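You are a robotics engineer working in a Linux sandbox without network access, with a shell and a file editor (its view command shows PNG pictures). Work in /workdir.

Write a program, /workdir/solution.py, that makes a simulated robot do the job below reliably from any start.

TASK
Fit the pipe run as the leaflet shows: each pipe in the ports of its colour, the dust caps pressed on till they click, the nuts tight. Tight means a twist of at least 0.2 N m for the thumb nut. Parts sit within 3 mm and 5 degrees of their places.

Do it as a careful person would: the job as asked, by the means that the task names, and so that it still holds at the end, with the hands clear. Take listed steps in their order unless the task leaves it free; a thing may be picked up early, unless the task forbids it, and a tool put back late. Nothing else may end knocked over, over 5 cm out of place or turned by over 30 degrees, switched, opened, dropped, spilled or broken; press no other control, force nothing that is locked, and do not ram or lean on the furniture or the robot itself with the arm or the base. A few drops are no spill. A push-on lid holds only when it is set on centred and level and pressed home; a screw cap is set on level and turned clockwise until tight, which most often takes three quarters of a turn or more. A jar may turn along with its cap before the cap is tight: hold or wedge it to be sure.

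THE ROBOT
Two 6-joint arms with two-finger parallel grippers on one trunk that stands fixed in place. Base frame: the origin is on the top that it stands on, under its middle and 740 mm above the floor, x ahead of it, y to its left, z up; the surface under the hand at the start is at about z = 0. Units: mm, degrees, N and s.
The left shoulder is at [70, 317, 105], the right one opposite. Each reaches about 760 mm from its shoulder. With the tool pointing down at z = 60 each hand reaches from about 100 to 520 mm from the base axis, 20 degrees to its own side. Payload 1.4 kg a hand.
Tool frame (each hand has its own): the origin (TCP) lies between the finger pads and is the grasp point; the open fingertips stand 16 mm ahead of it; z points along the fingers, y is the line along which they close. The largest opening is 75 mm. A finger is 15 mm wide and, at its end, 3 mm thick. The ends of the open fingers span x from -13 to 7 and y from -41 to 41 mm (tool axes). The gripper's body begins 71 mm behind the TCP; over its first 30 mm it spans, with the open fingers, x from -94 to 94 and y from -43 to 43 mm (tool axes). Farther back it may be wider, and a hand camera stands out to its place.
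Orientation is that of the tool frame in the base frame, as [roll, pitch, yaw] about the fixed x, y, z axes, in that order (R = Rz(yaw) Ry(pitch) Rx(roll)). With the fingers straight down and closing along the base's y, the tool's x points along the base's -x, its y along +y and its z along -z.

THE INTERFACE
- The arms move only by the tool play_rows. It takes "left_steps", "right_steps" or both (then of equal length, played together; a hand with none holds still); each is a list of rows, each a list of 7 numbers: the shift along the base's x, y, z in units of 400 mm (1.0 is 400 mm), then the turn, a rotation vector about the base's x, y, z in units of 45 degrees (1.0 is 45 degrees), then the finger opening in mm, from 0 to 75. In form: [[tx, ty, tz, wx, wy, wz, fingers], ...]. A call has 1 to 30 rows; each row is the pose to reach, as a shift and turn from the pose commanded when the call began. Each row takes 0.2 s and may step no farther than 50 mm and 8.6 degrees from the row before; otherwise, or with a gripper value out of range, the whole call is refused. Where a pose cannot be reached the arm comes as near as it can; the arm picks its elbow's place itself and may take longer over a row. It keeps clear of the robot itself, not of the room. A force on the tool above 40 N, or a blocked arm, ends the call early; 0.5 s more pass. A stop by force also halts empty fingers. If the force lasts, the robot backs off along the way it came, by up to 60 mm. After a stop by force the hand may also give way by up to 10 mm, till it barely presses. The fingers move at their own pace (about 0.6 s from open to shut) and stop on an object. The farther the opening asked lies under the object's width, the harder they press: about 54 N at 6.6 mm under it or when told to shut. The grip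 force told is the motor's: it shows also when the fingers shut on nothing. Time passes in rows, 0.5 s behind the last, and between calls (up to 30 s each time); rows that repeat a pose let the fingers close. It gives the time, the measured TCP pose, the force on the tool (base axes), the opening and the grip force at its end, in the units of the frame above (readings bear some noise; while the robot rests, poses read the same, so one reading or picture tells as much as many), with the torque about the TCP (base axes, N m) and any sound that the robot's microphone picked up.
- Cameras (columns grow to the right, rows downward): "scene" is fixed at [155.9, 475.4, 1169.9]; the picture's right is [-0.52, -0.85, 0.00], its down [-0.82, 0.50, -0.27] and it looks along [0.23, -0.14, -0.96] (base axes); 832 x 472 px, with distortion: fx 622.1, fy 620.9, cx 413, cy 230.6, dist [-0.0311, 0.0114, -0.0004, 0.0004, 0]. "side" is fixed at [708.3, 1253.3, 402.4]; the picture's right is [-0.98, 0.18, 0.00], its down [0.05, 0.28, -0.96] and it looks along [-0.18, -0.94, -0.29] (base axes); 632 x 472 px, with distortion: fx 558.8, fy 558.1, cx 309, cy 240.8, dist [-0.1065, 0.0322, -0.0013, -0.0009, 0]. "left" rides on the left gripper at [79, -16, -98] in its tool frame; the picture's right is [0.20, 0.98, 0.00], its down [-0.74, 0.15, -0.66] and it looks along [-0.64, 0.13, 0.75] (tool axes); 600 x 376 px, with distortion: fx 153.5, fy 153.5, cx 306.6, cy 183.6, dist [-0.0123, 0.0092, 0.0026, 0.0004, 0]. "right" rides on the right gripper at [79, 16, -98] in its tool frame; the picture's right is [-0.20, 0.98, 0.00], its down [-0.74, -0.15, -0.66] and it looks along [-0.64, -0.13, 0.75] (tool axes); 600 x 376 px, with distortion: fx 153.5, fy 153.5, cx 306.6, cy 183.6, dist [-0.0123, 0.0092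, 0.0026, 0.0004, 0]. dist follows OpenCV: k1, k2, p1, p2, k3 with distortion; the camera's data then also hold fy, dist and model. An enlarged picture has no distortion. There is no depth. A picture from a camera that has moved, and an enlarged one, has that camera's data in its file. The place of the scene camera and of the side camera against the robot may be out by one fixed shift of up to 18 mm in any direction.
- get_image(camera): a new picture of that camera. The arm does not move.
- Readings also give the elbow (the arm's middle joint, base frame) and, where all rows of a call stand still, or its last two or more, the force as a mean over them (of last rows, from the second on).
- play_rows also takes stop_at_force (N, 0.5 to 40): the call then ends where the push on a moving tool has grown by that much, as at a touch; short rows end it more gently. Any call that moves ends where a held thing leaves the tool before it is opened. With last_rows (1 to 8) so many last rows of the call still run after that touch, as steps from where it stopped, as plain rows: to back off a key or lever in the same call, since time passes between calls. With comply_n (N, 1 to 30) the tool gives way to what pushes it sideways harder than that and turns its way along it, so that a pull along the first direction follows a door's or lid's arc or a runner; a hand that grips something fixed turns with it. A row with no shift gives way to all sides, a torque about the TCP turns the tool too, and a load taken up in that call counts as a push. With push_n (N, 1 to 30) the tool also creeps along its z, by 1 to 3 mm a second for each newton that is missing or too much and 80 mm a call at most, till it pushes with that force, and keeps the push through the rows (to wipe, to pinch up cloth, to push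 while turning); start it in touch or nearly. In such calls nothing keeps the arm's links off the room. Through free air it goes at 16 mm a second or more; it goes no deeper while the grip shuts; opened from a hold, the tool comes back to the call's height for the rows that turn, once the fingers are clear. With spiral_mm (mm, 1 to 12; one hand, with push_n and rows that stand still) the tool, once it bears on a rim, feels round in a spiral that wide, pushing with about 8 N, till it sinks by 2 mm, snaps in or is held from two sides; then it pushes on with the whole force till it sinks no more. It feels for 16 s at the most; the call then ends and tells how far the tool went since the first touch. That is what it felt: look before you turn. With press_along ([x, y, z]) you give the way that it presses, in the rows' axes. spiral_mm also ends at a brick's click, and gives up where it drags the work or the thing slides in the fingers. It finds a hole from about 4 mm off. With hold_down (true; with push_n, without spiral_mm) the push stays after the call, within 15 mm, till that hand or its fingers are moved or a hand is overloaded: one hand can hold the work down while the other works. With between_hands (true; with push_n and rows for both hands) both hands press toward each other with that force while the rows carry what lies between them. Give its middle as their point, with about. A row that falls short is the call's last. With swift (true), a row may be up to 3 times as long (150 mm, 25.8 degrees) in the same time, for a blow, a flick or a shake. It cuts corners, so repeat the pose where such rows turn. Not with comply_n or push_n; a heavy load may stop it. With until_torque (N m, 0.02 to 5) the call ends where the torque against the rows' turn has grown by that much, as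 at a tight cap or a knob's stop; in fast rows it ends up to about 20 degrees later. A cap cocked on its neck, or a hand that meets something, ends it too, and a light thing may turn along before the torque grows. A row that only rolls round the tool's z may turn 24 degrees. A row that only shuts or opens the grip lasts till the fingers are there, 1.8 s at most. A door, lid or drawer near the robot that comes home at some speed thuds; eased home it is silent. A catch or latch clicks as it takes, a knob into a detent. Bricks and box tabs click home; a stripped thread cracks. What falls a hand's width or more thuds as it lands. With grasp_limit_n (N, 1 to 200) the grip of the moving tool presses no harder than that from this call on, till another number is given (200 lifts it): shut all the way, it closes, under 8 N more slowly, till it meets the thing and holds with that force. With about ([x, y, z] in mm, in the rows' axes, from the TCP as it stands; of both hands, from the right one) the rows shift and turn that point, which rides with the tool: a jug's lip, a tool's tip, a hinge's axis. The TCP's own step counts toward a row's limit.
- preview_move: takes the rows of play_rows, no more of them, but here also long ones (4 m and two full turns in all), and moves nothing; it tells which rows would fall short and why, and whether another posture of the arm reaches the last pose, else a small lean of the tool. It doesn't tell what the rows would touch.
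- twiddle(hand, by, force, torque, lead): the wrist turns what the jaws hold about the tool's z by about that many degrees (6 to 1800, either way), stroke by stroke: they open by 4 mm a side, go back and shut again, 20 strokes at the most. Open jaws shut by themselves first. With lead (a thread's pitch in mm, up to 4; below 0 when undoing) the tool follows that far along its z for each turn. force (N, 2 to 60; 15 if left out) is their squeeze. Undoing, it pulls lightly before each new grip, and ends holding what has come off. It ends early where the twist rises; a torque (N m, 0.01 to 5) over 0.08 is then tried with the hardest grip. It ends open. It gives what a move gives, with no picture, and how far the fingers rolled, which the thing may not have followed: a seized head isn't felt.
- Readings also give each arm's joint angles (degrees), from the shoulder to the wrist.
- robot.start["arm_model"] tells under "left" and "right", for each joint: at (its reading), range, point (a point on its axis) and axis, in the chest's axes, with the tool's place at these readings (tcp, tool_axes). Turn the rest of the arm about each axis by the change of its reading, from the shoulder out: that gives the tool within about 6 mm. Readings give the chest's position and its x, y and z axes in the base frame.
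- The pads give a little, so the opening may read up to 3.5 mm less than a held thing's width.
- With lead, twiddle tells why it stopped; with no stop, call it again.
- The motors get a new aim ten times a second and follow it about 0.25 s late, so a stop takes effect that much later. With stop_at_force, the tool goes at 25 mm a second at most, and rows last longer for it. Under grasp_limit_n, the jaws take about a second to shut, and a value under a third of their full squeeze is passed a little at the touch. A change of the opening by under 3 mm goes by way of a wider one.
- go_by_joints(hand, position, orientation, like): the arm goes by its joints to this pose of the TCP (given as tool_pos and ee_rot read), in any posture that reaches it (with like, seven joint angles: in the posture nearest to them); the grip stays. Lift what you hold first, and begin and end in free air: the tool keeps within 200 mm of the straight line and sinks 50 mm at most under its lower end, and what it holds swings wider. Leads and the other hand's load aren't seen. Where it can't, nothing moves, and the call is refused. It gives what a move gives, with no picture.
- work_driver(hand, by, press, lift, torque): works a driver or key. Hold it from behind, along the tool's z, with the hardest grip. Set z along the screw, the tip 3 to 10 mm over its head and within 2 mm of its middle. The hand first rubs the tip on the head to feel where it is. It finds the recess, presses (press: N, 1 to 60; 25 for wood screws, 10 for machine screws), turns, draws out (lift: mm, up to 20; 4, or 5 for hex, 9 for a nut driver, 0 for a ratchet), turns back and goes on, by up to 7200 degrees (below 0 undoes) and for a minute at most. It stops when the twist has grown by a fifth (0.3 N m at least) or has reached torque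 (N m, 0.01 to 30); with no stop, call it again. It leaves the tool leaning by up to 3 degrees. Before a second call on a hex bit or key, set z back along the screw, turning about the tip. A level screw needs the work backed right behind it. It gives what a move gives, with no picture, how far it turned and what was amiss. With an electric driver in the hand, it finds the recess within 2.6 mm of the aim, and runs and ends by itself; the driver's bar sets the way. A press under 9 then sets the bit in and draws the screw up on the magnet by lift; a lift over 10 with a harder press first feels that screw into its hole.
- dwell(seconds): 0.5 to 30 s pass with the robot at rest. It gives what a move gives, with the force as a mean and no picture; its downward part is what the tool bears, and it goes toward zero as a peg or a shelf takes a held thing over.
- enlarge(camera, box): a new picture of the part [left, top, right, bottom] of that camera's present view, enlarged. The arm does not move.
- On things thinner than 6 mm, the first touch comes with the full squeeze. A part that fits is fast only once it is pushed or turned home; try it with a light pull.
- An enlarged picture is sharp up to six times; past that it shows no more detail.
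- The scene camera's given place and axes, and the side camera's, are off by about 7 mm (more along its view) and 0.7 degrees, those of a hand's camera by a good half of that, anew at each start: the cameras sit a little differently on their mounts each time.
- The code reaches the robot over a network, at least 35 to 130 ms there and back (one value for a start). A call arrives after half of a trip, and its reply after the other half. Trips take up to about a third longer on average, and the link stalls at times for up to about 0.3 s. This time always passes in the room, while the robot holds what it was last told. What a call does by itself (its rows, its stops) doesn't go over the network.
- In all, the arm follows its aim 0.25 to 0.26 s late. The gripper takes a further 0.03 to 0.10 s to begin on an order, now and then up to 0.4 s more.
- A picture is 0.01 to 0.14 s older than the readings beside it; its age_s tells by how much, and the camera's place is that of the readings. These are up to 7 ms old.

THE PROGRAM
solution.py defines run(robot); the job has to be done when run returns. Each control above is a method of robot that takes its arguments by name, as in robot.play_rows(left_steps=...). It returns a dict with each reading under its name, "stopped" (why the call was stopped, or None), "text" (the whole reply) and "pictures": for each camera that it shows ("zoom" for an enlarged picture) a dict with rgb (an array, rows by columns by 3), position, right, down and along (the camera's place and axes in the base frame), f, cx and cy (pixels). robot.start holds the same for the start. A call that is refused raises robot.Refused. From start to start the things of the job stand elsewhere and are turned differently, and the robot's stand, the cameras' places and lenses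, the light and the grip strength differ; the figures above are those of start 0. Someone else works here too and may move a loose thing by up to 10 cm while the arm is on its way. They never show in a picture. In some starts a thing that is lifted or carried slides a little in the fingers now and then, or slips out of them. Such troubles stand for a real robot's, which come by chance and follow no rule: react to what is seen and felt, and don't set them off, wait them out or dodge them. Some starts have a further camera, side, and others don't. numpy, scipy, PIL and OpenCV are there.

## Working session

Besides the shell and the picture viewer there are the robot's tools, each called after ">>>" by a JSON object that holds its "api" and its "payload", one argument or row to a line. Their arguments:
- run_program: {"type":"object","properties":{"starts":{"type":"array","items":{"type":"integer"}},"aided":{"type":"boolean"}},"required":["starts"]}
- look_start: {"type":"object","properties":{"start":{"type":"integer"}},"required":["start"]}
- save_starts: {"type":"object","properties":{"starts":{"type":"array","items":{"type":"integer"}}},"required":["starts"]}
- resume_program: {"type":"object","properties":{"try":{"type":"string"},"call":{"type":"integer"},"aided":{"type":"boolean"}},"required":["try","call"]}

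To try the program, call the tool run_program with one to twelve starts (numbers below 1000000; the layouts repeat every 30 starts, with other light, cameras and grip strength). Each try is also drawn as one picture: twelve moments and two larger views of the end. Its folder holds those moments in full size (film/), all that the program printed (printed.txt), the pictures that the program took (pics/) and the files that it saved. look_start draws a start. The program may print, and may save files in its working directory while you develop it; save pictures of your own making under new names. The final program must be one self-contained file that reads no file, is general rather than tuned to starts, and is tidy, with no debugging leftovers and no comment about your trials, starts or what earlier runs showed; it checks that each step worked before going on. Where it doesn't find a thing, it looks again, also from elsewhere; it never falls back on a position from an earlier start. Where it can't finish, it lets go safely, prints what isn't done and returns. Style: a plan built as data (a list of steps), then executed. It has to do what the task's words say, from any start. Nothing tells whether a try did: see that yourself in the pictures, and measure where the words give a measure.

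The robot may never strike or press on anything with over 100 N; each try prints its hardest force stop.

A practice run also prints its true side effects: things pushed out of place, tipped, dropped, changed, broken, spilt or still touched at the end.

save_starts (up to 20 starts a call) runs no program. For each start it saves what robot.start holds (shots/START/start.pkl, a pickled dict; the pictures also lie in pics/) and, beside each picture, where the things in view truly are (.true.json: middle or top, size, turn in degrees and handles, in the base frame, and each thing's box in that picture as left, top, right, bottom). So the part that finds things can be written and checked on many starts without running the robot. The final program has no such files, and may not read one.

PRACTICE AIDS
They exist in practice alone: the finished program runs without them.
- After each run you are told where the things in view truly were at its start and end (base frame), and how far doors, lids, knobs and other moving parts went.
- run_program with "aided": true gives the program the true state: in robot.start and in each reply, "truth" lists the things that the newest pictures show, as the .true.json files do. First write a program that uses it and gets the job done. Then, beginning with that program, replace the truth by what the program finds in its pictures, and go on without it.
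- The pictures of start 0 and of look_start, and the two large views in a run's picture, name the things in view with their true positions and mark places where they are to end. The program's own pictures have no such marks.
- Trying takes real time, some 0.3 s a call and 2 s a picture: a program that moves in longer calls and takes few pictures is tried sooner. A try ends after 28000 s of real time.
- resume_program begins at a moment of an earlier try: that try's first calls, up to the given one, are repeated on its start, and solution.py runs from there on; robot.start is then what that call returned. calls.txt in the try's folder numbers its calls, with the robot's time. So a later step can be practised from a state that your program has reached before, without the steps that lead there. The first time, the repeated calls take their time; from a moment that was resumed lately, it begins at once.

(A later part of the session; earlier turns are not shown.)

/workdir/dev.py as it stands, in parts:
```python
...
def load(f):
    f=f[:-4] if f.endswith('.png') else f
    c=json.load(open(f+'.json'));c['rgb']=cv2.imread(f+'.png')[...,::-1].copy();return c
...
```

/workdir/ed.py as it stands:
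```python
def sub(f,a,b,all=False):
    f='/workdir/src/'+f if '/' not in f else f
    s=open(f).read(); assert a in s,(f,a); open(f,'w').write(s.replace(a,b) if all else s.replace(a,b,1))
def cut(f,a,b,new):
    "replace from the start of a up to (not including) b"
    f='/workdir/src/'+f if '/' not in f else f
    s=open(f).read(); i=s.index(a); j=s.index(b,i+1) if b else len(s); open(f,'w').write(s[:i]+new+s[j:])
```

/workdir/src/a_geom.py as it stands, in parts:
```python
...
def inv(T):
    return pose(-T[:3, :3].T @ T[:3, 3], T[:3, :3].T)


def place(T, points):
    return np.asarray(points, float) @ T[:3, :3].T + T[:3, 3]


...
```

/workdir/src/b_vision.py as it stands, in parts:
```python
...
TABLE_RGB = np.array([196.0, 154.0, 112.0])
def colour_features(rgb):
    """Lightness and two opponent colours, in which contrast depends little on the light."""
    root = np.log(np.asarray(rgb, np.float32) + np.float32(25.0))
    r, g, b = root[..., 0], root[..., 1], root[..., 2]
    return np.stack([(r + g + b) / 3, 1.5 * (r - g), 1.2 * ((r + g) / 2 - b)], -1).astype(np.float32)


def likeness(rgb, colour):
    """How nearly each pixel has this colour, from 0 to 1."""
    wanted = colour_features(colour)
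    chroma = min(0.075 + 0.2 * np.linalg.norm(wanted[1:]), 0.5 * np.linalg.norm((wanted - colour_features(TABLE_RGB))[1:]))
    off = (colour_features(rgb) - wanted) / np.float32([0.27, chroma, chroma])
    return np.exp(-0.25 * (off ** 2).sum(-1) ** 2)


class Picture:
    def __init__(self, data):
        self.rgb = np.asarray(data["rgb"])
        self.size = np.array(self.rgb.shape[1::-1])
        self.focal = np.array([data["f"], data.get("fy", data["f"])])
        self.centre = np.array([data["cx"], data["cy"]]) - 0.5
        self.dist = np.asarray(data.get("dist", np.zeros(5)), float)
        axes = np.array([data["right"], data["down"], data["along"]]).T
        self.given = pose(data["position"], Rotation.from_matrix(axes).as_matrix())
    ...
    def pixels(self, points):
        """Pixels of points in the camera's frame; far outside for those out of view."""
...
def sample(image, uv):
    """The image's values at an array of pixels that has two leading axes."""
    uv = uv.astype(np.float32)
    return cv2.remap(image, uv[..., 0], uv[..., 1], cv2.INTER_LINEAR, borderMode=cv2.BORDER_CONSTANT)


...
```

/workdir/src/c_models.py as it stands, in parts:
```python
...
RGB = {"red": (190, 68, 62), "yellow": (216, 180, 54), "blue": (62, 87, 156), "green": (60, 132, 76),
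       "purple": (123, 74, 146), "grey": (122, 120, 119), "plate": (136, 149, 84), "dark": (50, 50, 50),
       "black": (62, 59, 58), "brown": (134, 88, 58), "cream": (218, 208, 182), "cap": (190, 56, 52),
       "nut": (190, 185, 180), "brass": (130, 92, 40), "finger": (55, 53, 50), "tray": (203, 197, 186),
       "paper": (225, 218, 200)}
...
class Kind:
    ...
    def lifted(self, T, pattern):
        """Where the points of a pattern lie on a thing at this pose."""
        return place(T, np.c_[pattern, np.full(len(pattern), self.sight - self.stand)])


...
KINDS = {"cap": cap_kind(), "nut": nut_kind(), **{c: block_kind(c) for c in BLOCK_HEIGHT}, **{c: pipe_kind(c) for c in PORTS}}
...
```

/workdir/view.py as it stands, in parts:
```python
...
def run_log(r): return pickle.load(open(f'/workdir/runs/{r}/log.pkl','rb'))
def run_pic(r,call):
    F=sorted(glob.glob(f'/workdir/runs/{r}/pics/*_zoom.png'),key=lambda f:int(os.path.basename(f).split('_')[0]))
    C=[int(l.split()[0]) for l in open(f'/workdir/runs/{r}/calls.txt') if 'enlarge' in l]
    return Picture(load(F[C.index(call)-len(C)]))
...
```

View /workdir/v/a.png

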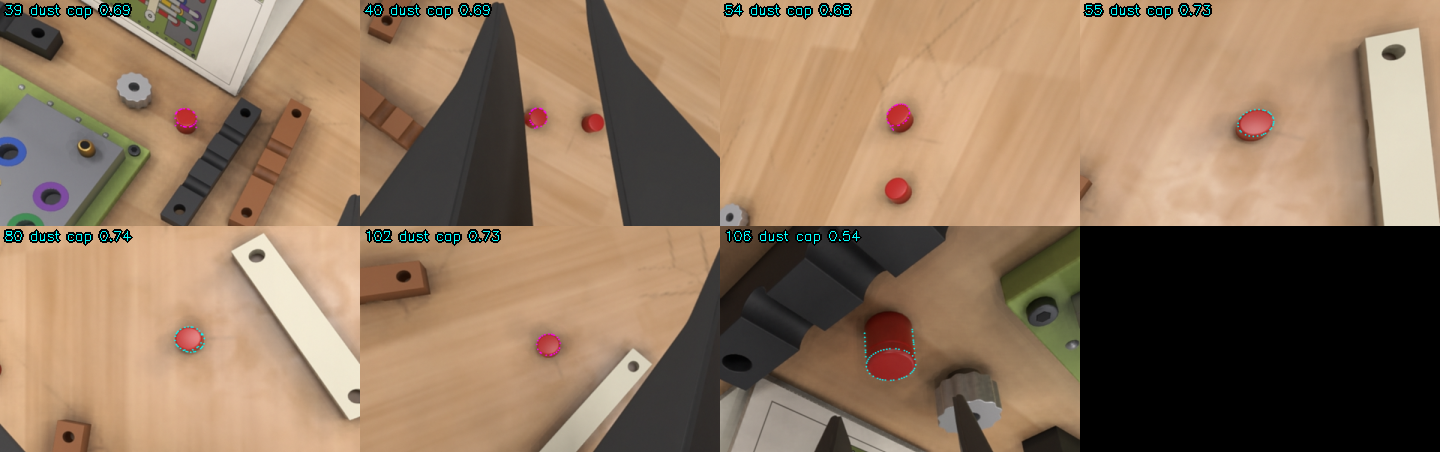

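```bash
cd /workdir
grep -n "SNAP\|closed\|hover" runs/010_start2/log.txt | cut -c1-150; sed -n '/\[149 /,/\[187 /p' runs/010_start2/log.txt | grep step | cut -c1-220 | head -14;  sed -n '/\[222 /,/\[270 /p' runs/010_start2/log.txt | grep "step\|correct" | cut -c1-220 | head -30
python3 - <<'E'
import pickle
L=pickle.load(open('/workdir/runs/010_start2/log.pkl','rb'))
for p in L['plays']:
    if 'heard' in p['text']: print(p['call'],[l for l in p['text'].splitlines() if 'heard' in l])
print(L['plays'][40]['text'])
E
```

```text
53:[57 74s] SNAP cap
61:[66 98s] closed 16.90 54.90 off [-1.2   0.   -1.62 -0.   -0.31  0.  ]
66:[74 108s] hover [-0.9  -0.96 16.95]
71:[78 111s] hover [-0.2  -0.07 13.42]
91:[102 138s] SNAP cap
100:[111 154s] closed 16.70 54.40 off [ 1.45  0.    0.19  0.    0.39 -0.  ]
105:[119 163s] hover [-0.62 -0.21 16.28]
109:[122 164s] hover [-0.02  0.02 15.06]
132:[149 195s] SNAP black
139:[156 207s] closed 21.20 55.10 off [ 0.3  -0.   -0.73  0.    0.17  0.  ]
144:[164 217s] hover [ 0.37 -0.49 71.87  0.37 -0.36 71.65]
148:[167 219s] hover [ 0.15  0.25 70.35  0.14  0.12 69.58]
163:[187 243s] SNAP black
170:[194 256s] closed 21.50 54.90 off [-0.18 -0.   -0.11  0.   -0.01 -0.  ]
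175:[202 266s] hover [-0.15  0.7  69.45 -0.16  0.23 68.64]
179:[205 268s] hover [-0.05 -0.19 70.59 -0.05 -0.22 70.88]
191:[222 289s] SNAP red
203:[236 308s] closed 11.00 55.20 off [-0.31  0.   -2.79 -0.36 -0.15  0.  ]
208:[245 319s] hover [-0.79 -1.78 18.07 -0.79 -0.58 18.33]
216:[252 326s] hover [-0.05 -0.74 17.28 -0.06 -0.37 18.78]
229:[270 346s] SNAP yellow
235:[276 359s] closed 10.80 54.70 off [ 0.5   0.    1.13  0.02  0.26 -0.  ]
240:[285 371s] hover [-0.83 -0.31 18.02 -0.84  0.65 17.23]
248:[292 378s] hover [ 0.1   0.81 17.11  0.09  0.06 17.61]
[165 219s] step 70.00 change [ 0.    0.35  0.02  0.03  0.14 -0.09] miss [ 0.24  0.19 70.67  0.24  0.17 69.83] lag [-0.29  0.64  0.5  -0.38  0.52 -0.61] F [-0.7  0.   0.9] 
[168 220s] step 68.25 change [ 0.    0.32  0.02  0.02 -0.02  0.07] miss [ 0.17  0.25 69.75  0.16  0.12 68.69] lag [-0.29  0.8   0.5  -0.38  0.51  0.66] F [-0.8  0.7  0.6] 
[169 222s] step 67.22 change [ 0.    0.37  0.03  0.02 -0.02  0.07] miss [ 0.21 -0.35 68.43  0.19  0.08 66.74] lag [-0.27  0.83  0.48 -0.37  0.49  0.41] F [0.  0.2 1.2] 
[170 223s] step 65.58 change [ 0.    0.35  0.03  0.    0.   -0.23] miss [ 0.33  0.13 66.84  0.31  0.07 64.39] lag [-0.27  0.74  0.5  -0.37  0.49 -0.58] F [-0.2 -0.1  1.6] 
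[171 224s] step 63.61 change [0.   0.33 0.04 0.01 0.   0.02] miss [ 0.24  0.08 65.75  0.2   0.01 62.83] lag [-0.27  0.82  0.49 -0.34  0.49 -0.51] F [-1.   0.   1.7] 
[172 225s] step 62.29 change [ 0.    0.31  0.05 -0.02  0.    0.02] miss [ 0.2   0.08 64.44  0.15 -0.03 60.9 ] lag [-0.27  0.8   0.53 -0.34  0.49 -0.5 ] F [-0.5  0.   0.8] 
[173 226s] step 60.67 change [ 0.    0.29  0.06 -0.05  0.01  0.04] miss [ 0.3   0.19 62.98  0.22 -0.02 58.86] lag [-0.27  0.74  0.55 -0.54  0.49 -0.45] F [0.4 0.2 1.6] 
[176 231s] step -1.28 change [ 0.    0.6   0.02 -0.31  0.23  0.12] miss [ 0.28 -0.46  0.46  0.28 -0.76 -0.02] lag [-0.18  1.1   0.3  -0.72  0.66  0.72] F [-1.2 -0.1  3.1] 
[177 232s] step -2.78 change [ 0.    0.61  0.02 -0.19  0.23  0.12] miss [ 0.32 -0.4   0.28  0.31 -0.54 -0.33] lag [-0.18  1.62  0.34 -0.9   0.84  0.76] F [-3.4 -1.7  4.3] 
[178 234s] step -3.03 change [ 0.    0.6   0.02 -0.16  0.18  0.05] miss [ 0.78 -0.59  0.21  0.78 -0.3  -0.44] lag [-0.18  2.08  0.47 -1.09  1.02  0.58] F [-6.8 -2.2  5.6] 
[179 235s] step -3.12 change [ 0.    0.6   0.03 -0.06  0.18 -0.18] miss [ 1.16 -0.4   0.24  1.16 -0.13 -0.58] lag [-0.18  2.5   0.66 -1.25  1.19 -0.76] F [-6.3 -2.3  8. ] 
[180 236s] step -3.17 change [ 0.    0.59  0.03  0.03  0.18 -0.16] miss [ 1.02  0.28 -0.09  1.01 -0.09 -1.51] lag [-0.18  2.77  0.77 -0.66  1.33 -0.59] F [-5.8 -2.3  8.4] 
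[181 237s] step -3.80 change [ 0.    0.58  0.04 -0.    0.13  0.17] miss [ 1.04  0.23  0.23  1.01 -0.05 -2.2 ] lag [-0.18  2.78  1.14 -1.04  1.45  0.71] F [-5.1 -1.6  9.9] 
[182 238s] step -3.99 change [ 0.    0.55  0.05 -0.01  0.12  0.12] miss [ 1.04  0.04  0.58  1.01  0.04 -2.17] lag [-0.11  3.21  1.35 -0.64  1.42  0.64] F [-4.6 -1.2 11.1] 
[222 289s] correct r black block pic [222] ok sup 0.63 n 123 moved [ 1.4  0.3 -0.4 -0.3 -0.2  0. ] at [ 307. -265.   39.]
[226 296s] correct r red pipe pic [226] ok sup 0.79 n 137 moved [ 2.3 -1.2 -1.3  0.4 -1.1  0.3] at [338.  94.  40.]
[228 298s] correct r red pipe pic [228] ok sup 0.81 n 118 moved [-1.2  1.2  0.6  0.5 -0.1  0.3] at [337.  96.  41.]
[230 299s] correct r red pipe pic [230] ok sup 0.78 n 148 moved [ 0.7 -0.6  0.2  0.  -0.2 -0.2] at [337.  95.  41.]
[242 317s] correct r red pipe pic [242] ok sup 0.76 n 122 moved [-0.8  0.1 -0.2 -0.5  0.3  0. ] at [ 275. -222.   85.]
[242 317s] correct r base plate pic [241] ok sup 0.77 n 497 moved [ 0.6 -0.3  0.  -0.2  0.1  0.1] at [ 304. -221.    0.]
[245 319s] correct r red pipe pic [245] ok sup 0.78 n 121 moved [-0.  -0.   0.1 -0.  -0.1 -0. ] at [ 276. -221.   75.]
[245 319s] correct r base plate pic [244] ok sup 0.77 n 545 moved [ 0.1  0.1  0.1 -0.  -0.  -0. ] at [ 305. -220.    0.]
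[246 321s] step 17.50 change [ 0.    0.23 -0.    0.11  0.28 -0.31] miss [ 0.71 -0.11 15.95  0.7   0.88 17.44] lag [-0.32  0.37  0.55  0.55  0.68 -0.91] F [-1.1  0.8  0.5] 
[247 322s] step 17.50 change [ 0.   -0.2  -0.01 -0.01 -0.23 -0.31] miss [-0.64  1.32 16.56 -0.65 -0.05 16.42] lag [-0.32 -0.76  0.5   0.47 -0.49 -0.52] F [3.6 1.4 0.4] 
[248 324s] step 17.50 change [ 0.   -0.25 -0.01 -0.05  0.11  0.38] miss [-0.24 -0.72 16.03 -0.24 -0.74 16.54] lag [-0.29 -0.98  0.46 -0.31  0.67  0.57] F [ 3.   2.8 -0.2] 
[249 325s] step 17.50 change [ 0.   -0.26 -0.01  0.2   0.1   0.01] miss [-0.06 -1.13 17.08 -0.06 -0.29 18.41] lag [-0.25 -0.83  0.42  0.68  0.67  0.22] F [2.4 1.8 0.3] 
[250 326s] step 17.50 change [ 0.    0.11 -0.01  0.1   0.05 -0.24] miss [ 0.09 -0.35 17.07  0.09  0.15 18.57] lag [-0.25  0.67  0.42  0.67  0.63 -0.75] F [0.8 1.  0.6] 
[252 326s] correct r red pipe pic [252] ok sup 0.76 n 117 moved [-0. -0.  0. -0.  0. -0.] at [ 275. -221.   75.]
[252 326s] correct r base plate pic [251] ok sup 0.77 n 538 moved [-0.1 -0.4 -0.2 -0.  -0.   0. ] at [ 304. -220.   -0.]
[253 328s] step 15.82 change [ 0.    0.59 -0.01 -0.04  0.04 -0.1 ] miss [-0.38  0.73 15.65 -0.39  0.36 16.41] lag [-0.23  0.68  0.45  0.35  0.65 -0.67] F [0.  0.6 0. ] 
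[254 329s] step 14.03 change [ 0.    0.5  -0.   -0.23  0.05  0.1 ] miss [ 0.22 -0.02 13.28  0.22 -0.17 14.22] lag [-0.23  0.63  0.44 -0.48  0.59  0.62] F [-1.1  0.1  1.7] 
[255 330s] step 11.75 change [ 0.    0.51 -0.   -0.09 -0.05  0.04] miss [-0.24 -0.78 11.25 -0.24 -0.56 11.29] lag [-0.23  0.53  0.44 -0.34 -0.49  0.43] F [-0.5  0.   1.5] 
[256 332s] step 9.27 change [-0.    0.52  0.   -0.03  0.12 -0.04] miss [-0.32 -0.1   9.51 -0.32  0.09  9.13] lag [-0.23  0.53  0.44 -0.34  0.68 -0.64] F [-0.1  0.6  1.7] 
[259 334s] step -1.84 change [-0.    0.74  0.01 -0.14  0.23  0.2 ] miss [-0.34 -0.59  0.68 -0.34 -0.54 -0.19] lag [ 0.31  1.07  0.57 -0.55  0.76  0.62] F [-1.1 -1.3  3.6] 
[260 335s] step -2.75 change [-0.    0.74  0.01 -0.15  0.15  0.01] miss [-0.23 -0.83  0.44 -0.23 -0.74 -0.45] lag [ 0.31  1.68  0.64 -0.69  0.91  0.5 ] F [-3.7 -1.5  6.7] 
[261 337s] step -3.00 change [-0.    0.74  0.01 -0.1   0.14 -0.  ] miss [ 0.1  -1.16  0.1   0.1  -1.   -0.63] lag [ 0.31  2.25  0.67 -0.8   0.99  0.47] F [-2.6 -1.8  7.8] 
[262 338s] step -3.27 change [-0.    0.75  0.02 -0.03  0.08 -0.02] miss [ 0.02 -0.86  0.38  0.02 -0.68 -1.23] lag [ 0.3   2.18  1.27 -1.16  1.07  0.47] F [-2.5 -1.2 10. ] 
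[263 339s] step -3.42 change [-0.    0.72  0.02 -0.1   0.09 -0.02] miss [ 0.01 -0.73  0.73  0.   -0.51 -1.71] lag [ 0.29  2.1   1.28 -1.93  1.17  0.47] F [-3.  -2.5  9.2] 
[264 340s] step -3.49 change [-0.    0.7   0.03 -0.14  0.1  -0.02] miss [-0.05 -0.55  0.9  -0.07 -0.27 -2.19] lag [ 0.29  2.17  1.1  -2.58  1.26  0.46] F [-3.5 -1.7  9.9] 
[265 342s] step -3.64 change [-0.    0.68  0.03 -0.18  0.11 -0.03] miss [-0.05 -0.63  1.29 -0.09 -0.13 -2.65] lag [ 0.29  1.97  1.37 -3.5   1.37  0.41] F [-3.5 -2.6 10.4] 
[270 346s] correct r red pipe pic [270] ok sup 0.81 n 123 moved [ 0.1 -1.1  0.2  0.   0.1 -0. ] at [ 276. -220.   57.]
89 ['heard: snap']
135 ['heard: snap']
t: 125.5
left_tool_pos: [57.7, 453.3, 205.9]
left_ee_rot: [179.4, 25.6, -90.0]
left_force: [0.6, 1.3, 1.1]
left_moment: [0.02, -0.02, 0.06]
left_grip_width: 19.9
left_grasp_force: 0.2
left_joint angles: [-90.3, -35.2, 0.0, 110.3, 79.3, 90.5, -0.3]
left_elbow: [61.0, 167.7, 321.5]
right_tool_pos: [367.0, -73.5, 51.2]
right_ee_rot: [-177.3, -4.2, 159.2]
right_force: [-3.4, -2.8, 6.9]
right_moment: [0.05, -0.21, 0.03]
right_grip_width: 16.9
right_grasp_force: 55.1
right_joint angles: [30.6, 36.3, 0.0, 74.4, 74.1, 88.4, 51.2]
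right_elbow: [212.6, -207.3, 320.1]
right joints allow a turn about the tool's z of: [60.0, -180.0]
chest position: [0.2, 0.1, 105.1]
chest axes: [[1.0, 0.0, 0.0001], [0.0, 1.0, 0.0], [-0.0001, 0.0, 1.0]]
```

```bash
cd /workdir; cat > /tmp/p1.py <<'E'
import sys; sys.path.insert(0,'/workdir')
from ed import *
cut('b_vision.py','def likeness','class Picture','''def likeness(rgb, colour):
    """How nearly each pixel has this colour, from 0 to 1. A colour far from the bench's counts in shade and glare too."""
    features, colour, best = colour_features(rgb), np.asarray(colour, float), 0.0
    vivid = np.ptp(colour) > 70 and np.linalg.norm((colour_features(colour) - colour_features(TABLE_RGB))[1:]) > 0.5
    for shade in [colour] + vivid * [0.55 * colour, colour + 0.45 * (colour.max() - colour) * (255 - colour) / 255 + 20]:
        wanted = colour_features(shade)
        chroma = min(0.075 + 0.2 * np.linalg.norm(wanted[1:]), 0.5 * np.linalg.norm((wanted - colour_features(TABLE_RGB))[1:]))
        off = (features - wanted) / np.float32([0.27, chroma, chroma])
        best = np.maximum(best, np.exp(-0.25 * (off ** 2).sum(-1) ** 2))
    return best


''')
E
python3 /tmp/p1.py; cat > t22.py <<'E'
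from view import *
r='010_start5'
for n in run_log(r)['notes']:
    if n['kind']=='dust cap':
        p=run_pic(r,n['pics'][0]);k=KINDS['cap'];uv=p.pixels(place(inv(n['camera']),k.lifted(n['pose'],k.inner)))
        rgb=sample(p.rgb,uv[None])[0]*n['gain'];print(n['call'],likeness(rgb,k.colour).mean().round(2),rgb[[0,2,4,7]].round().tolist())
for c,v in RGB.items():
    v=np.array(v,float);print(c,np.linalg.norm((colour_features(v)-colour_features(TABLE_RGB))[1:]).round(2),(v+0.45*(v.max()-v)*(255-v)/255+20).round(), [ (o,likeness(np.array([w],float),v)[0].round(2)) for o,w in list(RGB.items())+[('table',TABLE_RGB),('shade',0.6*TABLE_RGB)] if o!=c and likeness(np.array([w],float),v)[0]>.05])
E
python3 t22.py
```

```text
Traceback (most recent call last):
  File "/workdir/t22.py", line 6, in <module>
    rgb=sample(p.rgb,uv[None])[0]*n['gain'];print(n['call'],likeness(rgb,k.colour).mean().round(2),rgb[[0,2,4,7]].round().tolist())
                                                            ~~~~~~~~^^^^^^^^^^^^^^
  File "/workdir/src/b_vision.py", line 19, in likeness
    for shade in [colour] + vivid * [0.55 * colour, colour + 0.45 * (colour.max() - colour) * (255 - colour) / 255 + 20]:
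                            ~~~~~~^~~~~~~~~~~~~~~~~~~~~~~~~~~~~~~~~~~~~~~~~~~~~~~~~~~~~~~~~~~~~~~~~~~~~~~~~~~~~~~~~~~~~~
TypeError: can't multiply sequence by non-int of type 'numpy.bool'
```

```bash
cd /workdir; python3 - <<'E'
from ed import *
sub('b_vision.py',"for shade in [colour] + vivid * [0.55 * colour, colour + 0.45 * (colour.max() - colour) * (255 - colour) / 255 + 20]:","for shade in (colour, 0.55 * colour, 0.8 * colour + 60) if vivid else (colour,):")
sub('/workdir/t22.py',"v+0.45*(v.max()-v)*(255-v)/255+20",".8*v+60")
E
python3 t22.py
```

```text
39 0.98 [[199.0, 49.0, 45.0], [200.0, 54.0, 50.0], [199.0, 49.0, 44.0], [166.0, 47.0, 38.0]]
40 0.97 [[190.0, 59.0, 55.0], [196.0, 73.0, 71.0], [186.0, 51.0, 47.0], [192.0, 69.0, 64.0]]
54 0.96 [[189.0, 51.0, 46.0], [192.0, 62.0, 57.0], [188.0, 47.0, 43.0], [167.0, 43.0, 35.0]]
55 0.97 [[200.0, 104.0, 98.0], [205.0, 112.0, 106.0], [193.0, 91.0, 87.0], [205.0, 109.0, 104.0]]
80 0.93 [[220.0, 103.0, 97.0], [229.0, 124.0, 116.0], [213.0, 84.0, 80.0], [233.0, 130.0, 123.0]]
102 0.87 [[188.0, 76.0, 71.0], [195.0, 91.0, 86.0], [185.0, 64.0, 60.0], [199.0, 99.0, 95.0]]
106 0.77 [[127.0, 39.0, 34.0], [105.0, 26.0, 16.0], [133.0, 32.0, 28.0], [118.0, 25.0, 17.0]]
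red 0.95 [212. 114. 110.] [('cap', np.float32(0.94))]
yellow 0.8 [233. 204. 103.] [('brass', np.float32(0.79))]
blue 1.37 [110. 130. 185.] []
green 1.27 [108. 166. 121.] []
purple 0.91 [158. 119. 177.] []
grey 0.52 [158. 156. 155.] [('nut', np.float32(0.37)), ('tray', np.float32(0.11))]
plate 0.44 [169. 179. 127.] []
dark 0.55 [100. 100. 100.] [('black', np.float32(0.81)), ('finger', np.float32(0.79))]
black 0.49 [110. 107. 106.] [('dark', np.float32(0.88)), ('finger', np.float32(0.99))]
brown 0.23 [167. 130. 106.] []
cream 0.38 [234. 226. 206.] [('nut', np.float32(0.61)), ('tray', np.float32(0.88)), ('paper', np.float32(0.97))]
cap 1.17 [212. 105. 102.] [('red', np.float32(0.96))]
nut 0.49 [212. 208. 204.] [('grey', np.float32(0.37)), ('cream', np.float32(0.28)), ('tray', np.float32(0.99)), ('paper', np.float32(0.84))]
brass 0.44 [164. 134.  92.] [('brown', np.float32(0.33))]
finger 0.48 [104. 102. 100.] [('dark', np.float32(0.89)), ('black', np.float32(0.99))]
tray 0.46 [222. 218. 209.] [('grey', np.float32(0.13)), ('cream', np.float32(0.77)), ('nut', np.float32(0.99)), ('paper', np.float32(0.99))]
paper 0.43 [240. 234. 220.] [('cream', np.float32(0.96)), ('nut', np.float32(0.89)), ('tray', np.float32(0.99))]
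```

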